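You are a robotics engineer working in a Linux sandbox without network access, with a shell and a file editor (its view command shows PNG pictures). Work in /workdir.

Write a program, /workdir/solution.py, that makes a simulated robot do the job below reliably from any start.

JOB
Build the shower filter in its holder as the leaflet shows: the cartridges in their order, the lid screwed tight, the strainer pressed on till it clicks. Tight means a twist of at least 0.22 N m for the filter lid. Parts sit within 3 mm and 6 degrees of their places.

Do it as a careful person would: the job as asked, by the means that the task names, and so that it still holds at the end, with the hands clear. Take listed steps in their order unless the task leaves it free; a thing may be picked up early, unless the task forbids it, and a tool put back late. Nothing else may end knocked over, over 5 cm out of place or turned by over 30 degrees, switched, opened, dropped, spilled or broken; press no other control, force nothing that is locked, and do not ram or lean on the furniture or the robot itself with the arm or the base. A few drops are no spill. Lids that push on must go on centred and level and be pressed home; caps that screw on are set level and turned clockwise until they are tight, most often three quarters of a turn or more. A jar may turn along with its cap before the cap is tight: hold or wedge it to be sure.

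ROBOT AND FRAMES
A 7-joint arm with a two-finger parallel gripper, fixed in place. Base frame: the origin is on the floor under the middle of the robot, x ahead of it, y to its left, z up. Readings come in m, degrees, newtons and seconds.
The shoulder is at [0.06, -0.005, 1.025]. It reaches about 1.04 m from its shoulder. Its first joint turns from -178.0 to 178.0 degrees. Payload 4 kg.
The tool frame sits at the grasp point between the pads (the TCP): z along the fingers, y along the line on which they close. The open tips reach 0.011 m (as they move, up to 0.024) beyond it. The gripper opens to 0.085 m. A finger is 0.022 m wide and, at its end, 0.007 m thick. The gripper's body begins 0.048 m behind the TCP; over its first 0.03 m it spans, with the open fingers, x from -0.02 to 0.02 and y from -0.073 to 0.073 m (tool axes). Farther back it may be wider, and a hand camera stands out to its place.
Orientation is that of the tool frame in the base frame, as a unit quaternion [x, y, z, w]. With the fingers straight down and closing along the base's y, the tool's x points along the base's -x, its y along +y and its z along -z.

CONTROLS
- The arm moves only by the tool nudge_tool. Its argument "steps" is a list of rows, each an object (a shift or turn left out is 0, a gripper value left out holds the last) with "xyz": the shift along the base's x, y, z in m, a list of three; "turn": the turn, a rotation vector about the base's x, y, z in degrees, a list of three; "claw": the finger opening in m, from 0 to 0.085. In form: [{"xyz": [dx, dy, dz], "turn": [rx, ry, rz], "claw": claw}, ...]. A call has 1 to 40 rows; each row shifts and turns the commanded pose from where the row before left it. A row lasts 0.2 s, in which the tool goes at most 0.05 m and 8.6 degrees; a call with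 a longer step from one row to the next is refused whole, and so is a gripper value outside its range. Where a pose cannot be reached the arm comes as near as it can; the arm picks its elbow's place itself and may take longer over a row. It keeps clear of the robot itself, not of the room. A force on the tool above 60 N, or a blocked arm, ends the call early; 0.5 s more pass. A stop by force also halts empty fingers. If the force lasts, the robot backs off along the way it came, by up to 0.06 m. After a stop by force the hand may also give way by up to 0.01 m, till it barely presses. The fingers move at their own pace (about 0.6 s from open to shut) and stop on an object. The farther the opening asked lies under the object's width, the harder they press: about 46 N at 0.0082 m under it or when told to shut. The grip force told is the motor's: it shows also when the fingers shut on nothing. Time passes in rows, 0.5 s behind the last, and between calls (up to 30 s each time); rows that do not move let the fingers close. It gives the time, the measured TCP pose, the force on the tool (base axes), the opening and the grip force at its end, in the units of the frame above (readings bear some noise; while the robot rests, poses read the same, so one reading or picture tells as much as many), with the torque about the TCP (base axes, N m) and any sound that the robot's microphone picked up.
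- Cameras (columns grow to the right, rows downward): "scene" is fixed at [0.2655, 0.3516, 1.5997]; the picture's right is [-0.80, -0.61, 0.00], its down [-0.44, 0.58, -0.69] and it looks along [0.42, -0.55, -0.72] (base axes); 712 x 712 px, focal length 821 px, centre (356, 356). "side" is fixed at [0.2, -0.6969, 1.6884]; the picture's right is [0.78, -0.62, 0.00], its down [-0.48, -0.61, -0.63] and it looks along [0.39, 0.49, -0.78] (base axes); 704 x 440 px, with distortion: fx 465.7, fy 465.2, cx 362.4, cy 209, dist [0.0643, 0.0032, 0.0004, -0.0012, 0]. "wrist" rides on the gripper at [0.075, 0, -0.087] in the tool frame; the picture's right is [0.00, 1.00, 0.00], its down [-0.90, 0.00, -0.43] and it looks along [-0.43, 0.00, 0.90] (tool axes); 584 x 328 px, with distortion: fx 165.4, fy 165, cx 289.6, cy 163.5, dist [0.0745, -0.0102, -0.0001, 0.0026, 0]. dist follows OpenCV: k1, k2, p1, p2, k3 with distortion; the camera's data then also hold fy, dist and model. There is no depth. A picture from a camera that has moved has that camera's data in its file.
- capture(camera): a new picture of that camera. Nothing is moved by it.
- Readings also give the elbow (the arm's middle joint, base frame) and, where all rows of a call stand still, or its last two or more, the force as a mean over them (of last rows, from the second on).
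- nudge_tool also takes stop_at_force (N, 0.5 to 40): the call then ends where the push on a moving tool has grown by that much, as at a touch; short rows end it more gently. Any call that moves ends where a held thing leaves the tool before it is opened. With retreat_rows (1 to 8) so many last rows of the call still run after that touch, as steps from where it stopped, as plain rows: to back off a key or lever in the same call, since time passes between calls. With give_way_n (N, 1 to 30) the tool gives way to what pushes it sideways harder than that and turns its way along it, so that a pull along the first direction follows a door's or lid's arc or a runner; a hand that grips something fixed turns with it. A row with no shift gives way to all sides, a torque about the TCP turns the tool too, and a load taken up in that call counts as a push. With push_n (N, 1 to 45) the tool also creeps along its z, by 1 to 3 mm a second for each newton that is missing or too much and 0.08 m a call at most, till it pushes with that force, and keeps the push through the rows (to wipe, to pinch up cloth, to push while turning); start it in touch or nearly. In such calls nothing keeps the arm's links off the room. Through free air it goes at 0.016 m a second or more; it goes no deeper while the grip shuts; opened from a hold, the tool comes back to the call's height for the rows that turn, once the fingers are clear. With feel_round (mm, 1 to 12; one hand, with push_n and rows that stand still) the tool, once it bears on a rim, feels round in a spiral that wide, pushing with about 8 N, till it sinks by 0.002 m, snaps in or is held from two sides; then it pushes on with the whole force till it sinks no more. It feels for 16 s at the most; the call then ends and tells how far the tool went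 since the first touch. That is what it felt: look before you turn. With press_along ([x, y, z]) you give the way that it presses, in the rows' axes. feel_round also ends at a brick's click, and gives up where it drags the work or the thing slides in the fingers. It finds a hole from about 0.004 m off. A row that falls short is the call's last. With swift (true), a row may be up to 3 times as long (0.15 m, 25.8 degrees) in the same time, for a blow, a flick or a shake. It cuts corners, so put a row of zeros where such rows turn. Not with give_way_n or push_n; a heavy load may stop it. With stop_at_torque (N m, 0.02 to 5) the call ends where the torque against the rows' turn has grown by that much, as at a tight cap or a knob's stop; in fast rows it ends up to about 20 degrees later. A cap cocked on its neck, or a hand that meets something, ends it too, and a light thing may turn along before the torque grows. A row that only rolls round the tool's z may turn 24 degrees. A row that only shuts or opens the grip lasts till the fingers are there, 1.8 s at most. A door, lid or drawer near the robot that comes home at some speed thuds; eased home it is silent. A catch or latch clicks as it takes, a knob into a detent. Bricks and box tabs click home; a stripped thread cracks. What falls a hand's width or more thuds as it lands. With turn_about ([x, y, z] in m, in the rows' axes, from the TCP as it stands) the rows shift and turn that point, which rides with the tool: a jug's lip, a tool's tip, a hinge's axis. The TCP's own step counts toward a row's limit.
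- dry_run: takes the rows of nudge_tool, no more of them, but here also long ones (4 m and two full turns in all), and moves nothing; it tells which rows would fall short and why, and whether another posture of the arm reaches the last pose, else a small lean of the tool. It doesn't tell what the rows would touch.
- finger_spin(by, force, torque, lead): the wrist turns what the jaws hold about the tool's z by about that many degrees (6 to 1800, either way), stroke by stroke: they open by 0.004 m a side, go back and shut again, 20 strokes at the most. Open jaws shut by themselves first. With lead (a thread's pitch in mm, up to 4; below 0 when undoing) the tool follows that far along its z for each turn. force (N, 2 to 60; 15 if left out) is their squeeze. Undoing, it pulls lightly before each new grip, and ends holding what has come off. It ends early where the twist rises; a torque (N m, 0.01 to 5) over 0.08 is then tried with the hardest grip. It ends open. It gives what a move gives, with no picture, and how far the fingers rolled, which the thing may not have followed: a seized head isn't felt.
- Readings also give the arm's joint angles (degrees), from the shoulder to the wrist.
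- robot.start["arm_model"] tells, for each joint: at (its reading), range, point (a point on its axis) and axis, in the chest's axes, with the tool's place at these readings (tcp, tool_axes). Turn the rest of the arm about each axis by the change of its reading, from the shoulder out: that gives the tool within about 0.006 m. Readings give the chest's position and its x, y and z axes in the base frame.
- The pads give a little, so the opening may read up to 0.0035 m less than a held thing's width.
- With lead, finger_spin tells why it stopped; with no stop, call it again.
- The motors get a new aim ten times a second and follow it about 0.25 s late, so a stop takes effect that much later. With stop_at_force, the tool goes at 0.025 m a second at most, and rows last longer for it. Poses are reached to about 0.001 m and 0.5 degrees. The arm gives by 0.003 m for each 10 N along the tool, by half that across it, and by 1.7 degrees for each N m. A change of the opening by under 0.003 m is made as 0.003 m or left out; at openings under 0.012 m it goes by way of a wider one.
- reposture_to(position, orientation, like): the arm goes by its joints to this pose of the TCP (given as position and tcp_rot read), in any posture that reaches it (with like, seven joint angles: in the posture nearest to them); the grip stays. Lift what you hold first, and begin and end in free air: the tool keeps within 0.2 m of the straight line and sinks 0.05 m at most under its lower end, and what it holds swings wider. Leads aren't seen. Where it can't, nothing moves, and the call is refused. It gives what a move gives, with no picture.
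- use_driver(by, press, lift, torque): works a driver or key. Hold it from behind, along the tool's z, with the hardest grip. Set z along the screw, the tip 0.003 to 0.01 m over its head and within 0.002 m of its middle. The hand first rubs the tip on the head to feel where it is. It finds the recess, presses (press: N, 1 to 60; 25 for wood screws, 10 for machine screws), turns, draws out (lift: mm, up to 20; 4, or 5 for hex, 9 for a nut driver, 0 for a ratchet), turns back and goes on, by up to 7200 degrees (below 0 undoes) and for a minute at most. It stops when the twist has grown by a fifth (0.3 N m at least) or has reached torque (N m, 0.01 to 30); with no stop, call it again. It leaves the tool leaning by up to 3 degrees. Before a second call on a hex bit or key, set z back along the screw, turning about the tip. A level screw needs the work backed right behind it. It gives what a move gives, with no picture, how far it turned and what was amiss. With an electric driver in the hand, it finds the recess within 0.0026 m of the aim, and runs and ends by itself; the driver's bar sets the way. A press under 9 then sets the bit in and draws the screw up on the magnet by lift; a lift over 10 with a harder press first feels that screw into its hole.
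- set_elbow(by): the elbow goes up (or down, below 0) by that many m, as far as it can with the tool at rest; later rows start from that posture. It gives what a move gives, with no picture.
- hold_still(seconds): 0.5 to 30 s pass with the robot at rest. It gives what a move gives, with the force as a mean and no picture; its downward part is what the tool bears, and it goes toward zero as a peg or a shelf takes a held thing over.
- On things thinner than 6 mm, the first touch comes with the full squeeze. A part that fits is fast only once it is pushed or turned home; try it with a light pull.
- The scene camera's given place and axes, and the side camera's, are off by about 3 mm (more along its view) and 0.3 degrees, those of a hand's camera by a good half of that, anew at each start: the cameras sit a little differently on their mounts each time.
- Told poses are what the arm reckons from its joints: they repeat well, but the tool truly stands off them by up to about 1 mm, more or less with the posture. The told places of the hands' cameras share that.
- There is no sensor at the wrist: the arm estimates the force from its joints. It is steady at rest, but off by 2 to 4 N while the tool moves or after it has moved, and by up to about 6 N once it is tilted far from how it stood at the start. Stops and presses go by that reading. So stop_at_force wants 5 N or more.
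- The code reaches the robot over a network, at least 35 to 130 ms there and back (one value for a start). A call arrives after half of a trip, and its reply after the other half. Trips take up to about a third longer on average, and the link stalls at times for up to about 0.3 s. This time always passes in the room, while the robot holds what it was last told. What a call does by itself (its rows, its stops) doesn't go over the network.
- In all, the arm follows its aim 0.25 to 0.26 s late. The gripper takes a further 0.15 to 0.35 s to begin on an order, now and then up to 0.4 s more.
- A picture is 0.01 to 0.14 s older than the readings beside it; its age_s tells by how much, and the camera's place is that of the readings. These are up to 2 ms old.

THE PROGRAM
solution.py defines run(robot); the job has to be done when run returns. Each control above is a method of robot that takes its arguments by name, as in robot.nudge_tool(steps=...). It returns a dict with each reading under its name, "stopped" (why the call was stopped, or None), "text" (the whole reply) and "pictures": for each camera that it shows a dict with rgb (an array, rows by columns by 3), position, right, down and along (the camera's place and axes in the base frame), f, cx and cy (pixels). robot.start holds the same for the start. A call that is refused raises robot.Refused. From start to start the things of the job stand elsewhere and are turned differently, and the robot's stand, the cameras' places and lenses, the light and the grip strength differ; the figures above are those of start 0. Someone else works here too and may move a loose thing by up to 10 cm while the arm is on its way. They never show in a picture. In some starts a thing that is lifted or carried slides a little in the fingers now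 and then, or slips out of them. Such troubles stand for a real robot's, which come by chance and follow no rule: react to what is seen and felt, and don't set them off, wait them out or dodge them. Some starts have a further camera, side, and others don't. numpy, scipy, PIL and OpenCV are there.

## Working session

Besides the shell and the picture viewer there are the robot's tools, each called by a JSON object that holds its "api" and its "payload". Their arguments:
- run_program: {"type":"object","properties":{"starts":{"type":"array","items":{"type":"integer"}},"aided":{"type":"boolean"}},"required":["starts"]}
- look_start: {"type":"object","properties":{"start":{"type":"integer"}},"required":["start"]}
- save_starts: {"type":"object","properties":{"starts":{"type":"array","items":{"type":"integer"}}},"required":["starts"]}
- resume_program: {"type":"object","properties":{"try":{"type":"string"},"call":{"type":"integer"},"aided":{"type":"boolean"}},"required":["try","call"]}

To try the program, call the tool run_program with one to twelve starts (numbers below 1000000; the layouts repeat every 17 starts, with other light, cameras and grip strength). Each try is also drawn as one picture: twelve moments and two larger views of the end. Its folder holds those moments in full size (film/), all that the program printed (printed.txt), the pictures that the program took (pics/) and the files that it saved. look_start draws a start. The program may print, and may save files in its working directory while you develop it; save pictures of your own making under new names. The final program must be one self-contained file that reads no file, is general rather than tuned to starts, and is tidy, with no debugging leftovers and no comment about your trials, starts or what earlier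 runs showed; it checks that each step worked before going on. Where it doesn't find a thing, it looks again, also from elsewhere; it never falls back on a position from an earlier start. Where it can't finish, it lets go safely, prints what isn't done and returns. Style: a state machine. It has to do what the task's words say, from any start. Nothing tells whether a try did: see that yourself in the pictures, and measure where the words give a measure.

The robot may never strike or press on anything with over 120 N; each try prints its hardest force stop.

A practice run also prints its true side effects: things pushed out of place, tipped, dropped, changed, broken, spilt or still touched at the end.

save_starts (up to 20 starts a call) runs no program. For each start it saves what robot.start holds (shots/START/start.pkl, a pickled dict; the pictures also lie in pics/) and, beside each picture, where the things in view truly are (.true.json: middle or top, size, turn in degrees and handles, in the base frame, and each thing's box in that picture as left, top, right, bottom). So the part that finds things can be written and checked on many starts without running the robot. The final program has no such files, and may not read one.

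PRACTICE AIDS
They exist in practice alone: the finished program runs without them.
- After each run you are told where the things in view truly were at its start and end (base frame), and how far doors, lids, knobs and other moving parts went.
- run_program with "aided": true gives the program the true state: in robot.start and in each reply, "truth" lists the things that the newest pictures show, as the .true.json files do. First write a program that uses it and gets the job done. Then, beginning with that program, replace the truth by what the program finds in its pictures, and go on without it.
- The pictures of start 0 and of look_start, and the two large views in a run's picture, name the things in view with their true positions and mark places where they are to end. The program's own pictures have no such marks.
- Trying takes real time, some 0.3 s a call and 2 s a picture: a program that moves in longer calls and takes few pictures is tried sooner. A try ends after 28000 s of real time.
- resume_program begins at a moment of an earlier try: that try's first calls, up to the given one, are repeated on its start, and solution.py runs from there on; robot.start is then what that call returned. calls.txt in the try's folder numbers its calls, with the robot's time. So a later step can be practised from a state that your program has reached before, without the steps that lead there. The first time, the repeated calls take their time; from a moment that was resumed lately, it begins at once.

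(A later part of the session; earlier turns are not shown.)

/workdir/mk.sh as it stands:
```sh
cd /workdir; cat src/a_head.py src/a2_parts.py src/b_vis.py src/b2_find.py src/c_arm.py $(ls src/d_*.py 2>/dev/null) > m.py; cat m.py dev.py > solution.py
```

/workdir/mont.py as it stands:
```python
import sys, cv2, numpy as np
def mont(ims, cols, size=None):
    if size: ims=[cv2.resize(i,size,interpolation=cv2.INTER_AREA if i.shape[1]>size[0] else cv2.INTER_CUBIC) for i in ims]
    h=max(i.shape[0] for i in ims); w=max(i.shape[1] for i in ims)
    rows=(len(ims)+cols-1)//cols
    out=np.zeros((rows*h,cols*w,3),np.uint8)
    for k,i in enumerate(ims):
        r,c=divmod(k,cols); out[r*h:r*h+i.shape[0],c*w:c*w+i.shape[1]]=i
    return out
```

```bash
cd /workdir && sed -n 1,360p src/d_job.py
```

```text
class Stuck(Exception):
    """A step can't be done."""


class Build:
    """The job. Each state does one step, checks it, and returns the next state."""

    def __init__(self, robot):
        self.robot = robot
        self.arm = Arm(robot)
        self.todo = list(LEAFLET_ORDER)
        self.mount_error = np.zeros(3)
        self.mat = None
        self.axis = None        # where the filter's axis stands
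        self.work_yaw = None    # the hand's yaw when it works at the filter
        self.pedestal = None
        self.places = {}        # where each loose part was last seen
        self.stand = None       # middle of the underside of the part to be taken next
        self.held = None        # middle of the held part's underside, in tool axes
        self.grasp = None       # yaw and lean with which it was taken
        self.blocked = []       # yaws at which taking the part has failed
        self.pressed_home = False
        self.lid_turn = 0.0
        self.visits = Counter()

    @property
    def part(self):
        return self.todo[0]

    def run(self):
        state = self.find_workplace
        try:
            while state:
                visit = state.__name__, len(self.todo)
                self.visits[visit] += 1
                if self.visits[visit] > MOST_VISITS:
                    raise Stuck(f"the step '{state.__name__}' keeps failing")
                dbg('STATE', visit)  #D
                state = state()
        except (Stuck, self.robot.Refused) as reason:
            self.give_up(reason)

    def repeats(self, state):
        """How often a state has run before for the present part."""
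        return self.visits[state, len(self.todo)] - 1

    # Looking

    def look(self):
        picture = self.robot.capture(camera="wrist")["pictures"]["wrist"]
        return View(picture, self.arm.rotation.apply(self.mount_error))

    def on_mat(self, points):
        return (np.abs(self.mat.local(points)) < MAT_SIZE / 2 + 0.02).all(-1)

    def loose_area(self, points):
        """Where a rigid part may stand: on the mat, clear of the filter and of the seal."""
        taken = [self.axis] + ([self.places[SEAL]] if SEAL in self.places else [])
        clear = [np.linalg.norm(points - place, axis=-1) > room
                 for place, room in zip(taken, (0.045, 0.025))]
        return self.on_mat(points) & np.all(clear, 0)

    def search(self, views, part):
        """The best likeness and place of a thing on the mat in any of these views."""
        finds = [spot_seal(view, view.origin[:2], 0.28, self.on_mat) if part is SEAL else
                 spot(view, part, MAT_TOP, view.origin[:2], 0.28, self.loose_area)
                 for view in views]
        return max(finds, key=lambda find: find[0])

    def note_parts(self, views):
        """Updates the places of the loose parts in view; returns those seen."""
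        seen = []
        for part in self.todo:
            likeness, place = self.search(views, part)
            dbg('   note', part.name, round(likeness, 2), place.round(3))  #D
            if likeness > (0.25 if part is SEAL else 0.34):
                self.places[part] = place
                seen.append(part)
        return seen

    # Planning and moving

    def stack_top(self):
        built = [FOOT] + [part for part in LEAFLET_ORDER if part not in self.todo]
        return max(part.seat + part.height for part in built)

    def clearance(self, corner, yaw, opening, lean=LEAN):
        """Room between the hand and the things that it shouldn't touch."""
        points = tcp_for(corner, yaw, opening, lean) + hand(yaw, lean).apply(hand_outline(opening))
        local, heights = self.mat.local(points), points[:, 2]

        def gap(place, radius, top, norm=2):
            aside = np.linalg.norm(local - self.mat.local(place), norm, axis=1) - radius
            return np.maximum(aside, heights - top).min()

        gaps = [gap(self.places[part], part.radius, MAT_TOP + part.height)
                for part in self.todo[1:] if part in self.places]
        if apart(corner, self.axis) > (0.001 if self.part is SEAL else 0.015):
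            gaps += [gap(self.axis, HOLDER_SIZE / 2, HOLDER_TOP, norm=np.inf),
                     gap(self.axis, 0.007, POST_TOP), gap(self.axis, FOOT.radius, self.stack_top())]
        if self.part is not SEAL:
            gaps.append(gap(self.pedestal, 0.025, PEDESTAL_TOP))
        to_leaflet = 0.45 * (heights - MAT_TOP) - 0.89 * (local[:, 1] - MAT_SIZE[1] / 2) + 0.005
        return min([to_leaflet.min(), *gaps])

    def merit(self, corner, yaw, opening, lean=LEAN):
        """How good a grip pose is: room first, then an easy posture."""
        comforts = [self.arm.model.comfort(position, yaw, lean) for position in
                    (tcp_for(corner, yaw, opening, lean), at(corner, TRAVEL_Z))]
        if None in comforts:
            return -np.inf
        room = self.clearance(corner, yaw, opening, lean)
        return (np.interp(room, [-0.05, 0, 0.008, 0.025], [-40, 0, 10, 13])
                + np.interp(min(comforts), [-20, 5, 25], [-10, 0, 4])
                - 0.01 * abs(yaw - self.mat.yaw) - 0.15 * (lean - LEAN))

    def shunned(self, yaw):
        """The merit that a yaw loses by the failed tries near it."""
        return 4 * sum(abs(yaw - other) < 15 for other in self.blocked)

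    def best(self, options, merit):
        merits = [merit(option) for option in options]
        dbg('   plan', options[int(np.argmax(merits))], round(max(merits), 1))  #D
        if max(merits) == -np.inf:
            raise Stuck(f"the arm doesn't reach for the {self.part.name}")
        return options[int(np.argmax(merits))]

    def filter_yaw(self, height, opening, lean=LEAN, swing=0):
        """A yaw with room to work at the filter, near the one that it was sighted with."""
        return self.best(YAWS, lambda yaw: self.merit(at(self.axis, height), yaw, opening, lean)
                         - 0.1 * abs(yaw - self.work_yaw - swing))

    def rise(self):
        for _ in range(3):
            if self.arm.position[2] < TRAVEL_Z - 0.005:
                self.arm.move(at(self.arm.position, TRAVEL_Z))

    def travel(self, target, yaw, lean=LEAN, claw=None):
        """Goes over everything to above a TCP position, in a posture that gets down to it."""
        arm = self.arm
        above = at(target, max(target[2], TRAVEL_Z))
        for _ in range(3):
            self.rise()
            if not arm.can_follow(above, yaw, lean, above[2] - target[2]):
                free_air = at(self.mat.place(self.mat.local(above)[0] / 2, -0.14), MAT_TOP + 0.33)
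                arm.move(at(arm.position, free_air[2]))
                arm.reposture(free_air, yaw, lean)
            arm.move(above, yaw, lean, claw)
            if arm.is_at(above):
                return
        raise Stuck("the arm doesn't get where it should")

    def lower(self, target, step=0.005, force=6):
        """Goes gently to a position; tells whether it touched something first."""
        return self.arm.move(target, step=step, stop_at_force=force)

    def touch_down(self, target):
        """Feels for a surface near a TCP position, and stops just clear of it."""
        if not self.lower(target + 0.003 * UP):
            self.arm.settle(target + 0.003 * UP)
            self.lower(target - 0.003 * UP, step=0.0006, force=5)
        touch = self.arm.position
        self.arm.move(touch + 0.008 * UP)
        self.arm.move(touch + 0.002 * UP, step=0.002)
        self.arm.move(at(target, touch[2] + 0.0005))
        return touch[2] - target[2]

    def view_filter(self):
        """A picture from straight above the filter."""
        target = tcp_for(at(self.axis, POST_TOP + 0.035), self.work_yaw, 0.05)
        self.travel(target, self.work_yaw, claw=0.075)
        self.arm.move(target)
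        return self.look()

    def touch_filter(self, height, opening, yaw):
        """Sets the fingertips down on both sides of the filter's axis; returns the
        TCP position that they have at this height."""
        arm = self.arm
        target = tcp_for(at(self.axis, height), yaw, opening)
        arm.move(at(target, max(arm.position[2], target[2] + 0.03)), yaw)
        arm.grip(opening)
        if not self.lower(target + 0.016 * UP):
            arm.settle(target + 0.016 * UP)
            self.lower(target - 0.005 * UP, step=0.003)
        return target

    # States: finding things

    def find_workplace(self):
        pictures = self.robot.start["pictures"]
        self.mat = find_mat(View(picture) for picture in pictures.values())
        for side in (-0.25, 0.25):
            if self.mat is None:
                self.arm.reposture(np.array([0.38, side, MAT_TOP + 0.35]), 0, LEAN)
                self.mat = find_mat(View(self.robot.capture(camera=name)["pictures"][name])
                                    for name in pictures)
        if self.mat is None:
            raise Stuck("the work mat isn't to be seen")
        self.arm.reposture(at(self.mat.place(0, -0.14), SURVEY_Z), self.mat.yaw, LEAN)
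        return self.calibrate

    def calibrate(self):
        arm = self.arm
        arm.grip(0.085)
        errors = []
        for ahead in (-0.14, -0.10, -0.06):
            arm.move(at(self.mat.place(0, ahead), SURVEY_Z))
            view = self.look()
            errors.append(camera_error(view, arm.position, arm.rotation, 0.085))
        self.mount_error = self.mount_error + np.median(errors, 0)
        view = self.look()
        self.mat = find_mat([view]) or self.mat
        likeness, self.axis = spot(view, FOOT, MAT_TOP, self.mat.centre, 0.25, self.on_mat)
        dbg('   mount', (hand(0).apply(errors) * 1000).round(1).tolist(), self.mat, likeness, self.axis)  #D
        return self.survey if likeness > 0.1 else self.calibrate

    def survey(self):
        """Looks along the whole mat; from other places each time a part is missed."""
        again = self.repeats("survey")
        ahead = -0.04 if again % 2 else -0.14
        views = []
        for right in np.linspace(0.3, -0.3, 4 + min(again, 2)):
            self.travel(at(self.mat.place(right, ahead), SURVEY_Z), self.mat.yaw, claw=0.085)
            views.append(self.look())
        if self.pedestal is None:
            self.pedestal = self.search(views, PEDESTAL)[1]
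        if self.part not in self.note_parts(views):
            return self.check_seat if self.repeats("carry") >= 0 else self.survey
        if len(self.places) < len(self.todo) and again < 2:
            return self.survey
        return self.sight_foot if self.work_yaw is None else self.seek

    def sight_foot(self):
        corner = at(self.axis, SEAL.seat)
        self.work_yaw = self.best(YAWS, lambda yaw: self.merit(corner, yaw, 0.06))
        view = self.view_filter()
        likeness, place = spot(view, FOOT, MAT_TOP, self.axis, 0.12)
        if likeness < 0.3:
            self.work_yaw = None
            return self.calibrate
        moved = np.linalg.norm(place - self.axis)
        self.axis = measure(view, FOOT, place, MAT_TOP)
        dbg('   foot', likeness, self.axis, truth(FOOT))  #D
        return self.sight_foot if moved > 0.01 else self.seek

    def seek(self):
        """Looks for the next part from above where it was last seen."""
        if self.part not in self.places:
            return self.survey
        last = self.places[self.part]
        yaw = self.arm.model.azimuth(last)
        self.travel(at(last - 0.05 * heading(yaw), TRAVEL_Z), yaw, claw=0.085)
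        if self.part not in self.note_parts([self.look()]):
            return self.survey
        place = self.places[self.part]
        if apart(place, last) > 0.03:
            return self.seek
        if self.part is not SEAL:
            self.stand = at(place, MAT_TOP)
            return self.pick
        if apart(place, self.axis) < SEAL_MIDLINE:
            return self.seat_seal
        untouched = self.repeats("loosen_seal") < 0
        if apart(place, self.pedestal) < (0.012 if untouched else 0.004):
            return self.loosen_seal
        return self.pick_seal if apart(place, self.pedestal) < 0.045 else self.fetch_seal

    # States: the seal

    def seal_grip(self, centre, side, yaw):
        """The spot on the seal's wall to the left (side 1) or right (-1) of a yaw."""
        return centre + SEAL_MIDLINE * heading(yaw + 90 * side)

    def view_seal(self, yaw, lean):
        """The seal's middle as seen from close by, or None if it has gone."""
        place = self.places[SEAL]
        height = MAT_TOP + 0.085 if apart(place, self.pedestal) < 0.045 else POST_TOP + 0.012
        target = tcp_for(at(place, height), yaw, 0.05, lean)
        self.travel(target - (height - MAT_TOP) * UP, yaw, lean, claw=0.055)
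        self.arm.move(target)
        self.arm.settle(target)
        centre = measure_seal(self.look(), place, PEDESTAL_TOP + 0.001)
        dbg('   seal', centre, self.pedestal, truth(SEAL))  #D
        if centre is not None:
            self.places[SEAL] = centre
        return centre

    def loosen_seal(self):
        """Draws the seal a little off its pedestal, so that its far side stands up."""
        arm, place = self.arm, self.places[SEAL]

        def merit(yaw):
            raised = at(place + 0.017 * heading(yaw), PEDESTAL_TOP)
            return min(self.merit(at(place - 0.025 * heading(yaw), PEDESTAL_TOP), yaw, 0.003),
                       max(self.merit(raised, yaw + turn, 0.018, SEAL_LEAN) for turn in (-90, 90)))

        yaw = self.best(YAWS, merit)
        centre = self.view_seal(yaw, LEAN)
        if centre is None:
            return self.seek
        self.pedestal = centre

        def fingers_at(radius, height):
            return tcp_for(at(centre - radius * heading(yaw), PEDESTAL_TOP + height), yaw, 0.003)

        arm.grip(0.003)
        self.lower(fingers_at(0.014, 0.012))
        error = self.touch_down(fingers_at(0.014, 0)) * UP
        dbg('   touch', error)  #D
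        if error[2] < 0.003:
            farther = 0.001 * min(self.repeats("loosen_seal"), 3)
            for radius, height in ((0.022, 0), (0.026, -0.0025), (0.029 + farther, -0.0045)):
                arm.move(fingers_at(radius, height) + error, step=0.003)
            arm.move(fingers_at(0.022, 0.006))
        arm.move(fingers_at(0.010, 0.040))
        centre = self.view_seal(yaw, LEAN)
        if centre is None:
            return self.seek
        loose = np.linalg.norm(centre - self.pedestal) > 0.004
        return self.pick_seal if loose else self.loosen_seal

    def pinch_seal(self, side, yaw, lean, floor):
        """Takes the seal by its wall and lifts it a little; tells whether it came along."""
        arm, place = self.arm, self.places[SEAL]
        centre = self.view_seal(yaw, lean)
        if centre is None or apart(centre, place) > 0.008:
            return False
        target = tcp_for(at(self.seal_grip(centre, side, yaw), floor), yaw, 0.018, lean)
        arm.move(at(target, arm.position[2]))
        arm.grip(0.018)
        error = self.touch_down(target)
        dbg('   touch', error)  #D
        arm.grip(0.001)
        self.held = arm.to_tool(at(centre, floor + error + 0.002))
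        arm.move(arm.position + 0.02 * UP, step=0.005)
        return self.holding()

    def pick_seal(self):
        """Takes the seal that leans on its pedestal by the raised side."""
        place = self.places[SEAL]
        raised = bearing(self.pedestal - place)
        options = [(side, (raised - 90 * side + skew + 180) % 360 - 180, skew)
                   for side in (-1, 1) for skew in range(-45, 46, 15)]

        def merit(option):
            side, yaw, skew = option
            corner = at(self.seal_grip(place, side, yaw), PEDESTAL_TOP)
            return self.merit(corner, yaw, 0.018, SEAL_LEAN) - 0.25 * abs(skew)

        side, yaw, _ = self.best(options, merit)
        return self.fit_seal if self.pinch_seal(side, yaw, SEAL_LEAN, PEDESTAL_TOP) else self.let_go

    def fetch_seal(self):
        """Takes up a fallen seal; by a flank if it leans on the filter."""
        place = self.places[SEAL]
        leaning = np.abs(self.mat.local(place) - self.mat.local(self.axis)).max() < 0.055
        floor = HOLDER_TOP + 0.004 if leaning else MAT_TOP
        away = bearing(place - self.axis)
        options = [(side, yaw, lean) for side in (-1, 1) for yaw in YAWS
                   for lean in (SEAL_LEAN, 15, -10)]
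```

```bash
cd /workdir && sed -n 361,700p src/d_job.py; cat o.sh s.sh; ls runs | tail -30
```

```text
        def merit(option):
            side, yaw, lean = option
            corner = at(self.seal_grip(place, side, yaw), floor)
            skew = abs((yaw - away + 90) % 180 - 90) if leaning else 0
            return (self.merit(corner, yaw, 0.018, lean) + 0.2 * lean - 0.15 * skew
                    - self.shunned(yaw))

        side, yaw, lean = self.best(options, merit)
        if self.pinch_seal(side, yaw, lean, MAT_TOP):
            return self.put_back
        self.blocked.append(yaw)
        return self.let_go

    def rest_seal(self):
        """Lays the held seal on its pedestal, off the middle so that it leans there."""
        lean = self.arm.lean

        def corner(yaw):
            to_middle = hand(yaw, lean).apply([0, self.held[1], 0])
            return at(self.pedestal - to_middle[:2] / 2, PEDESTAL_TOP + 0.001)

        yaw = self.best(YAWS, lambda yaw: min(self.merit(corner(yaw), yaw, 0.018, angle)
                                              for angle in (lean, SEAL_LEAN)))
        target = tcp_for(corner(yaw), yaw, 0.004, lean)
        self.travel(target, yaw, lean)
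        self.lower(target)

    def fit_seal(self):
        """Threads the seal over the post and lays it round the foot's boss."""
        arm = self.arm
        yaw = self.filter_yaw(BOSS_TOP, 0.06, SEAL_LEAN)

        def tcp_at(height):
            return at(self.axis, height) - hand(yaw, SEAL_LEAN).apply(self.held)

        self.travel(tcp_at(BOSS_TOP), yaw, SEAL_LEAN)
        arm.move(tcp_at(POST_TOP + 0.015))
        expected = arm.to_base(self.held)
        centre = measure_seal(self.look(), expected[:2], expected[2] + 0.003)
        dbg('   held', centre, expected, truth(SEAL))  #D
        if centre is None or not self.holding():
            return self.put_back
        self.held = arm.to_tool(at(centre, expected[2]))
        arm.settle(tcp_at(POST_TOP + 0.015))
        target = at(tcp_at(BOSS_TOP), tcp_for(BOSS_TOP * UP, yaw, 0.004, SEAL_LEAN)[2])
        if not self.lower(target + 0.012 * UP):
            arm.settle(target + 0.012 * UP)
        error = self.touch_down(target)
        dbg('   touch', error)  #D
        if error > 0.02:
            return self.put_back if self.repeats("fit_seal") % 2 else self.fit_seal
        arm.grip(0.013)
        self.held = None
        arm.move(arm.position + 0.012 * UP, step=0.004)
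        return self.seat_seal

    def seal_offset(self):
        """How far the seal's middle is from the filter's axis; inf if it isn't there."""
        centre = measure_seal(self.view_filter(), self.axis, BOSS_TOP - 0.004)
        dbg('   laid', centre, self.axis, truth(SEAL))  #D
        if centre is None:
            return np.inf
        self.places[SEAL] = centre
        return apart(centre, self.axis)

    def centre_seal(self):
        """Draws a seal that hangs askew onto the boss, with a finger on each side of the post."""
        arm, opening = self.arm, 0.017
        boss, way = at(self.axis, BOSS_TOP), self.axis - self.places[SEAL]
        yaw = self.best(YAWS, lambda yaw: self.merit(boss, yaw, opening, SEAL_LEAN)
                        - 0.3 * abs((yaw - bearing(way) + 90) % 180 - 90))
        along = heading(yaw) * np.sign(heading(yaw) @ way)

        def fingers_at(distance, height=0.001):
            corner = at(self.axis + distance * along, BOSS_TOP + height)
            return tcp_for(corner, yaw, opening, SEAL_LEAN)

        start = -0.7 * along @ way
        self.travel(fingers_at(start), yaw, SEAL_LEAN, claw=0.03)
        self.lower(fingers_at(start, 0.025))
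        arm.settle(fingers_at(start, 0.025))
        arm.grip(opening)
        self.lower(fingers_at(start), step=0.003)
        self.lower(fingers_at(0.012), step=0.002)
        dbg('   drawn', (arm.position - fingers_at(0.012)) * 1000, arm.reading['force'])  #D
        arm.move(fingers_at(0.006, 0.015), step=0.003)
        return self.seat_seal

    def seat_seal(self):
        """Presses the seal flush with the boss, where it can't escape, then down to the
        flange. The fingers open before they rise, lest they take the foot along."""
        arm = self.arm
        offset = self.seal_offset()
        if offset > 0.004:
            return self.centre_seal if offset < 0.02 else self.survey
        attempt = self.repeats("check_seal") + 1
        yaw = self.filter_yaw(SEAL.seat, 0.06, swing=(0, 40, -40)[attempt % 3])
        self.touch_filter(BOSS_TOP, 0.040, yaw)
        arm.press(22)
        arm.grip(0.056)
        target = self.touch_filter(SEAL.seat + SEAL.height, 0.0465, yaw)
        for force in (22, 36):
            loaded = arm.press(force)
            proud = loaded["position"][2] - target[2]
            dbg('   pressed', force, round(proud, 4), loaded["gripper_width"], loaded["gripper_force"])  #D
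            if proud < 0.001:
                break
        arm.grip(0.062)
        forced_apart = loaded["gripper_force"] > 8 and attempt < 2
        self.pressed_home = proud < 0.001 and not forced_apart
        return self.check_seal

    def check_seal(self):
        home = self.pressed_home and self.seal_offset() < 0.003
        return self.next_part if home else self.seat_seal

    # States: the rigid parts

    def pick(self):
        arm, part = self.arm, self.part
        place, base, width = self.stand[:2], self.stand[2], 2 * part.radius
        opening = width + 0.014

        def corner(centre, yaw):
            return at(centre - 0.002 * heading(yaw), base + part.hold)

        def merit(grasp):
            yaw, lean = grasp
            return self.merit(corner(place, yaw), yaw, opening, lean) - self.shunned(yaw)

        yaw, lean = self.best(GRASPS, merit)
        target = tcp_for(corner(place, yaw), yaw, width, lean)
        close = (part.height - part.hold + 0.015) * UP
        self.travel(target, yaw, lean, claw=opening)
        if self.lower(target + close):
            self.blocked.append(yaw)
            return self.seek
        view = self.look()
        likeness, place = spot(view, part, base, place, 0.008, by_colour=False)
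        if likeness < 0.25:
            return self.seek
        centre = measure(view, part, place, base)
        dbg('   close', round(likeness, 2), centre.round(4), truth(part))  #D
        target = tcp_for(corner(centre, yaw), yaw, width, lean)
        arm.settle(target + close)
        self.lower(target)
        if arm.position[2] > target[2] + 0.004:
            self.blocked.append(yaw)
            return self.seek
        arm.grip(width - FIRM)
        self.held = arm.to_tool(at(centre, base))
        if base == MAT_TOP:
            self.grasp = yaw, lean
        return self.carry if self.holding() else self.let_go

    def holding(self):
        if self.part is SEAL:
            return 0.003 < self.arm.opening < 0.009
        return -0.0035 < self.arm.opening - 2 * self.part.radius < 0.003

    def see_held(self):
        """Where the held part's underside shows between the fingers, or None."""
        if not self.holding():
            return None
        view, expected = self.look(), self.arm.to_base(self.held)
        likeness, place = spot(view, self.part, expected[2], expected[:2], 0.01, by_colour=False)
        dbg('   held', round(likeness, 2), ((measure(view, self.part, place, expected[2]) - expected[:2]) * 1000).round(1), truth(self.part))  #D
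        if likeness < 0.2:
            return None
        return at(measure(view, self.part, place, expected[2]), expected[2])

    def carry(self):
        """Brings the part over the filter and sees how it lies in the fingers."""
        arm, part = self.arm, self.part
        yaw = self.filter_yaw(part.seat + part.hold, arm.opening + 0.014, arm.lean)
        entry = at(self.axis, max(POST_TOP, self.stack_top()) + 0.012)
        target = entry - hand(yaw, arm.lean).apply(self.held)
        self.travel(target - (entry[2] - part.seat) * UP, yaw, arm.lean)
        self.lower(target)
        seen = self.see_held()
        if seen is None:
            return self.put_back
        self.held = arm.to_tool(seen)
        arm.settle(entry - arm.rotation.apply(self.held))
        return self.fit

    def fit(self):
        """Lowers the part to its seat, feeling round if it catches on the way."""
        arm, part = self.arm, self.part
        target = at(self.axis, part.seat) - arm.rotation.apply(self.held)
        self.lower(target - 0.003 * UP, step=0.004)
        dbg('   down', ((arm.position - target) * 1000).round(1))  #D
        if not self.holding():
            return self.let_go
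        if arm.position[2] > target[2] + 0.003:
            arm.nudge([{}] * 3, push_n=10, feel_round=3, press_along=[0, 0, -1])
            self.lower(at(arm.position, target[2] - 0.003), step=0.004)
            dbg('   felt', ((arm.position - target) * 1000).round(1))  #D
        if arm.position[2] > target[2] + 0.008:
            return self.put_back if self.repeats("fit") % 2 else self.carry
        self.let_go()
        return self.check_seat

    def press_strainer(self):
        """Presses on the strainer's rim, harder each time, till it clicks."""
        self.touch_filter(STRAINER.seat + STRAINER.height, 0.014, self.work_yaw)
        for force in (20, 32, 45):
            loaded = self.arm.press(force)
            dbg('   pressed', force, loaded["position"], loaded["force"], self.arm.sounds)  #D
            if "snap" in self.arm.sounds or "click" in self.arm.sounds:
                return self.next_part
        return self.check_seat

    def put_back(self):
        """Sets the held part down where it belongs while it is loose."""
        if self.holding() and self.part is SEAL:
            self.rest_seal()
        elif self.holding():
            target = at(self.places[self.part], MAT_TOP) - hand(*self.grasp).apply(self.held)
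            self.travel(target, *self.grasp)
            self.lower(target)
        return self.let_go

    def let_go(self):
        self.arm.grip(min(0.085, self.arm.opening + 0.014))
        self.held = None
        return self.seek

    def feel_top(self, seat):
        """By how much the part on the filter stands above a seat, felt with the fingertips."""
        radius = self.part.edges[0][0]
        target = self.touch_filter(seat + self.part.height, 2 * radius - 0.012, self.work_yaw)
        dbg('   top', round(1000 * (self.arm.position[2] - target[2]), 1), self.arm.reading['force'][2])  #D
        return self.arm.position[2] - target[2]

    def check_seat(self):
        """Sees that the part is on the filter, and feels that it is down on its seat."""
        part = self.part
        likeness, place = spot(self.view_filter(), part, part.seat, self.axis, 0.008,
                               by_colour=part is not SLEEVE)
        dbg('   seat', round(likeness, 2), ((place - self.axis) * 1000).round(1), truth(part))  #D
        proud = self.feel_top(part.seat) if likeness > 0.12 else -np.inf
        if proud < -0.0035:
            return self.seek
        if proud > 0.003 or (part is LID and apart(place, self.axis) > 0.004):
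            self.stand = at(place, part.seat + proud)
            return self.pick
        return {LID: self.reach_lid, STRAINER: self.press_strainer}.get(part, self.next_part)

    def lid_grip(self):
        """TCP position of the upright hand that turns the lid."""
        sunk = min(self.lid_turn / 360 * LID_PITCH, LID_TRAVEL)
        return at(self.axis, LID.seat - sunk + 0.006 + tip_reach(2 * LID.radius))

    def reach_lid(self):
        arm = self.arm
        self.travel(self.lid_grip(), arm.model.azimuth(self.axis), 0, claw=0.07)
        if self.lower(self.lid_grip()) and not arm.is_at(self.lid_grip()):
            return self.check_seat
        return self.screw_lid

    def screw_lid(self):
        """Runs the lid down in long strokes, then tightens it in short ones, till
        the mean twist of the last three is enough."""
        arm = self.arm
        wound_back = arm.yaw - arm.reading["joint angles"][6] + 120
        twists = [0, 0]
        for _ in range(60):
            free_run = min(360 * LID_TRAVEL / LID_PITCH - 12 - self.lid_turn, 228)
            if arm.yaw - max(free_run, 0) < wound_back - 228:
                arm.roll(wound_back - arm.yaw, 20)
                arm.move(self.lid_grip())
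            arm.settle(self.lid_grip())
            arm.grip(2 * LID.radius - FIRM)
            if not self.holding():
                return self.let_go
            if free_run > 6:
                self.lid_turn -= arm.roll(-free_run, 6, stop_at_torque=0.45)
            self.lid_turn -= arm.roll(-12, 4)
            twists.append(arm.release_twist(0.068))
            dbg('   stroke', round(self.lid_turn), round(twists[-1], 2))  #D
            if np.mean(twists[-3:]) > LID_TWIST:
                return self.check_lid
        raise Stuck("the lid doesn't get tight")

    def check_lid(self):
        """A tight lid has come down on the sleeve; one that stands high is cocked."""
        view = self.view_filter()
        home = LID.seat - LID_TRAVEL
        self.axis = measure(view, LID, spot(view, LID, home, self.axis, 0.005)[1], home)
        dbg('   screwed', self.axis, truth(LID))  #D
        if self.feel_top(home) > 0.0035:
            raise Stuck("the lid binds before it is home")
        return self.next_part

    # States: moving on and ending

    def next_part(self):
        del self.places[self.todo.pop(0)]
        self.blocked.clear()
        self.arm.sounds = ""
        return self.seek if self.todo else self.finish

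    def withdraw(self):
        self.travel(at(self.mat.place(0, -0.14), SURVEY_Z), self.mat.yaw)

    def finish(self):
        self.withdraw()
        print("The shower filter is built.")

    def give_up(self, reason):
        """Sets down what is held, takes the hand away and tells what is left."""
        steps = [] if self.mat is None else [self.let_go, self.withdraw]
        if self.held is not None:
            steps.insert(0, self.put_back)
        for step in steps:
            with suppress(Stuck, self.robot.Refused):
                step()
        left = ", ".join(part.name for part in self.todo) or "taking the hand away"
        print(f"Stopped: {reason}. Not done: {left}.")


def run(robot):
    Build(robot).run()
# o.sh rundir : short log
grep -vE '^  [0-9]+ |^   note' $1/out.txt | tr '\n' '~' | sed -e "s/~   / | /g" -e "s/STATE ('\([a-z_]*\)', \([0-9]\))/\1\2/g" | tr '~' '\n' | cut -c1-${2:-220}; cat $1/printed.txt
# s.sh prefix : one-line-ish summaries
for d in runs/$1_*; do echo "== $d: $(cat $d/printed.txt | cut -c1-70)"; grep -E "left the tool" $d/out.txt | grep -v press | sed -e 's/F \[.*M \[[^]]*\]//' -e 's/J \[[^]]*\]//' -e 's/: the held.*measured one//' | cut -c1-140; grep STATE $d/out.txt | sed -e "s/STATE ('\([a-z_]*\)', \([0-9]\))/\1\2/" | sort | uniq -c | awk '$1>1{printf "%s x%s, ",$2,$1}'; grep '   stroke' $d/out.txt | tail -4 | awk '{printf "%s:%s ",$2,$3}'; grep -E '   pressed' $d/out.txt | awk '{printf "P%s ",$2}'; echo; done
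034_start5
034_start7
034_start8
035_start102
035_start103
035_start104
035_start105
035_start106
035_start107
035_start108
035_start109
035_start110
035_start111
035_start112
035_start113
037_start113
038_start199
038_start200
038_start201
038_start202
038_start203
038_start204
038_start205
038_start206
038_start207
038_start208
038_start209
038_start215
039_start200
039_start209
```

```bash
cd /workdir && cat xr.py xd.py lib.py ed.py; sh o.sh runs/039_start200 200 | tail -42; ls runs/039_start200 runs/039_start200/pics | head -30; ls runs/039_start200/pics | wc -l
```

```text
def run(robot):
    robot.start=dict(robot.start); robot.start['pictures']={c:robot.capture(camera=c)['pictures'][c] for c in ('scene','wrist')}
    B=Build(robot); np_=B.next_part
    def next_part(): return None
    B.next_part=next_part
    B.run()
# practice harness: lets the seal fall at a random spot near the filter, then runs the recovery
def run(robot):
    B=Build(robot); fit=B.fit_seal
    rng=np.random.default_rng(int(abs(robot.start['pictures']['scene']['position'][0])*1e4)+SEED)
    left=[1]
    def fit_seal():
        if left[0]:
            left[0]-=1
            arm=B.arm; yaw=B.filter_yaw(BOSS_TOP,0.06,SEAL_LEAN)
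            spot_=B.axis+heading(rng.uniform(0,360))*rng.uniform(0.01,0.065)
            B.travel(at(spot_,POST_TOP)-hand(yaw,SEAL_LEAN).apply(B.held),yaw,SEAL_LEAN)
            return B.let_go
        return fit()
    B.fit_seal=fit_seal
    def next_part(): print('SEAL DONE')
    B.next_part=next_part
    B.run()
SEED=0
import pickle, json, numpy as np, cv2, glob
from mont import mont
def load(s):
    st=pickle.load(open(f'shots/{s}/start.pkl','rb'))
    T={}
    for c in st['pictures']:
        for t in json.load(open(f'shots/{s}/pics/000_{c}.true.json'))['things']:
            if 'size' in t: T[t['name']]=t
    return st,T
def proj(p,X):
    X=np.asarray(X,float)-np.asarray(p['position'])
    z=X@np.asarray(p['along']); x=X@np.asarray(p['right'])/z; y=X@np.asarray(p['down'])/z
    if 'dist' in p:
        k1,k2,p1,p2,k3=p['dist']; r2=x*x+y*y; g=1+k1*r2+k2*r2*r2+k3*r2**3
        x,y=x*g+2*p1*x*y+p2*(r2+2*x*x), y*g+p1*(r2+2*y*y)+2*p2*x*y
    return np.stack([p['cx']+p['f']*x,p['cy']+p.get('fy',p['f'])*y],-1)
def sideview(p,c,z0,z1,half=.035,ppm=8000):
    c=np.array(c,float); d=c-p['position']; d[2]=0; d/=np.linalg.norm(d); u=np.array([d[1],-d[0],0])
    U,Z=np.meshgrid(np.arange(-half,half,1/ppm),np.arange(z1,z0,-1/ppm))
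    X=c*[1,1,0]+U[...,None]*u+Z[...,None]*np.array([0,0,1.])
    uv=proj(p,X).astype(np.float32)
    im=cv2.remap(p['rgb'][...,::-1].copy(),uv[...,0],uv[...,1],cv2.INTER_CUBIC)
    im=np.clip(im*1.4,0,255).astype(np.uint8)
    for z in np.arange(np.ceil(z0*200)/200,z1,.005):
        r=int(round((z1-z)*ppm)); 
        for x in np.arange(-half,half,.005): cv2.circle(im,(int(round((x+half)*ppm)),r),1,(0,255,255) if abs(x)>1e-6 else (0,0,255),-1)
        cv2.putText(im,'%.0f'%(z*1000),(0,r+4),0,.4,(255,255,255))
    return im
def plan(p,c,z,half=.04,n=380,gain=1.6):
    g=np.linspace(half,-half,n); X,Y=np.meshgrid(c[0]+g,c[1]+g,indexing='ij')
    uv=proj(p,np.dstack([X,Y,X*0+z])).astype(np.float32)
    im=cv2.remap(p['rgb'][...,::-1].copy(),uv[...,0],uv[...,1],cv2.INTER_CUBIC)
    im=(255*np.clip(im/255*gain,0,1)**.7).astype(np.uint8)
    for r in np.arange(0,half,.005):
        cv2.circle(im,(int(round((n-1)/2+r/half*(n-1)/2)),n//2),1,(0,255,255),-1)
    return im
def sub(f,a,b):
    s=open('src/'+f).read(); assert s.count(a)==1,(s.count(a),a); open('src/'+f,'w').write(s.replace(a,b))
def method(f,name,new):
    import re
    s=open('src/'+f).read(); m=re.search(r'^( *)def %s\('%name,s,re.M); ind=len(m.group(1))
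    e=re.compile(r'\n+(?= {0,%d}\S)|\n*\Z'%ind).search(s,s.index('\n',m.end()))
    open('src/'+f,'w').write(s[:m.start()]+new.strip('\n')+s[e.start():])
seek5
pick5 | plan (-10, 35.0) 16.8 | close 0.53 [0.4441 0.3026] TRUE [0.444, 0.303] z0.808 tilt 0 yaw -114.0
carry5 | plan -40 16.5 | held 0.56 [ 0.  -0.2] TRUE [0.591, 0.016] z0.940 tilt 0 yaw -144.0
fit5 | down [0.7 0.1 0.6]
check_seat5 | seat 0.68 [ 0.8 -0. ] TRUE [0.591, 0.019] z0.869 tilt 0 yaw -145.0 | top -0.2 0.6
next_part5
seek4
pick4 | plan (20, 35.0) 16.9 | close 0.82 [ 0.6755 -0.1591] TRUE [0.676, -0.159] z0.808 tilt 0 yaw 125.0
carry4 | plan -40 16.5 | held 0.59 [-2.4  2.4] TRUE [0.588, 0.021] z0.936 tilt 5 yaw 67.0
fit4 | down [0.5 0.7 6.4] |  TEXT t: 323.0 | position: [0.5897, 0.0211, 0.9183] | tcp_rot: [0.897, -0.329, 0.274, 0.106] | force: [-12.9, -1.7, 11.2] | mean force: [-3.37, 2.3, 7.42] | ft_torque: [-0.
check_seat4 | seat 0.58 [-0.3 -1. ] TRUE [0.59, 0.018] z0.889 tilt 0 yaw 69.0 | top -0.3 3.3
next_part4
seek3
pick3 | plan (0, 35.0) 16.9
seek3
seek3
pick3 | plan (-10, 35.0) 16.8 | close 0.72 [0.5464 0.301 ] TRUE [0.546, 0.301] z0.808 tilt 0 yaw 51.0
carry3 | plan -40 16.5
put_back3
let_go3
seek3
survey3
check_seat3 | seat 0.3 [ 4.6 -4.9] TRUE [0.55, 0.37] z0.798 tilt 90 yaw -4.0 | top -5.3 1.5
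seek3
survey3
check_seat3 | seat 0.31 [ 3.7 -5.7] TRUE [0.55, 0.37] z0.798 tilt 90 yaw -4.0 | top -5.2 1.7
seek3
survey3
check_seat3 | seat 0.32 [ 4.9 -3.9] TRUE [0.55, 0.37] z0.798 tilt 90 yaw -4.0 | top -4.4 0.2
seek3
survey3
check_seat3 | seat 0.32 [-6.4 -1.7] TRUE [0.55, 0.37] z0.798 tilt 90 yaw -4.0 | top -4.7 0.1
seek3
survey3
check_seat3 | seat 0.29 [5.3 0.6] TRUE [0.55, 0.37] z0.798 tilt 90 yaw -4.0 | top -5.3 0.3
seek3
survey3
check_seat3 | seat 0.31 [ 5.4 -3.4] TRUE [0.55, 0.37] z0.798 tilt 90 yaw -4.0 | top -5.2 1.2
seek3
survey3
check_seat3 | seat 0.32 [-6.5 -1.8] TRUE [0.55, 0.37] z0.798 tilt 90 yaw -4.0 | top -5.5 0.9
Stopped: the step 'seek' keeps failing. Not done: clear sleeve, lid, blue strainer.
runs/039_start200:
calls.txt
film
film.png
log.pkl
out.txt
pics
printed.txt
solution.py

runs/039_start200/pics:
000_scene.json
000_scene.png
000_side.json
000_side.png
000_wrist.json
000_wrist.png
006_wrist.json
006_wrist.png
008_wrist.json
008_wrist.png
010_wrist.json
010_wrist.png
011_wrist.json
011_wrist.png
015_wrist.json
015_wrist.png
018_wrist.json
018_wrist.png
021_wrist.json
178
```

```bash
cd /workdir && sh mk.sh
```

```text
(no output)
```

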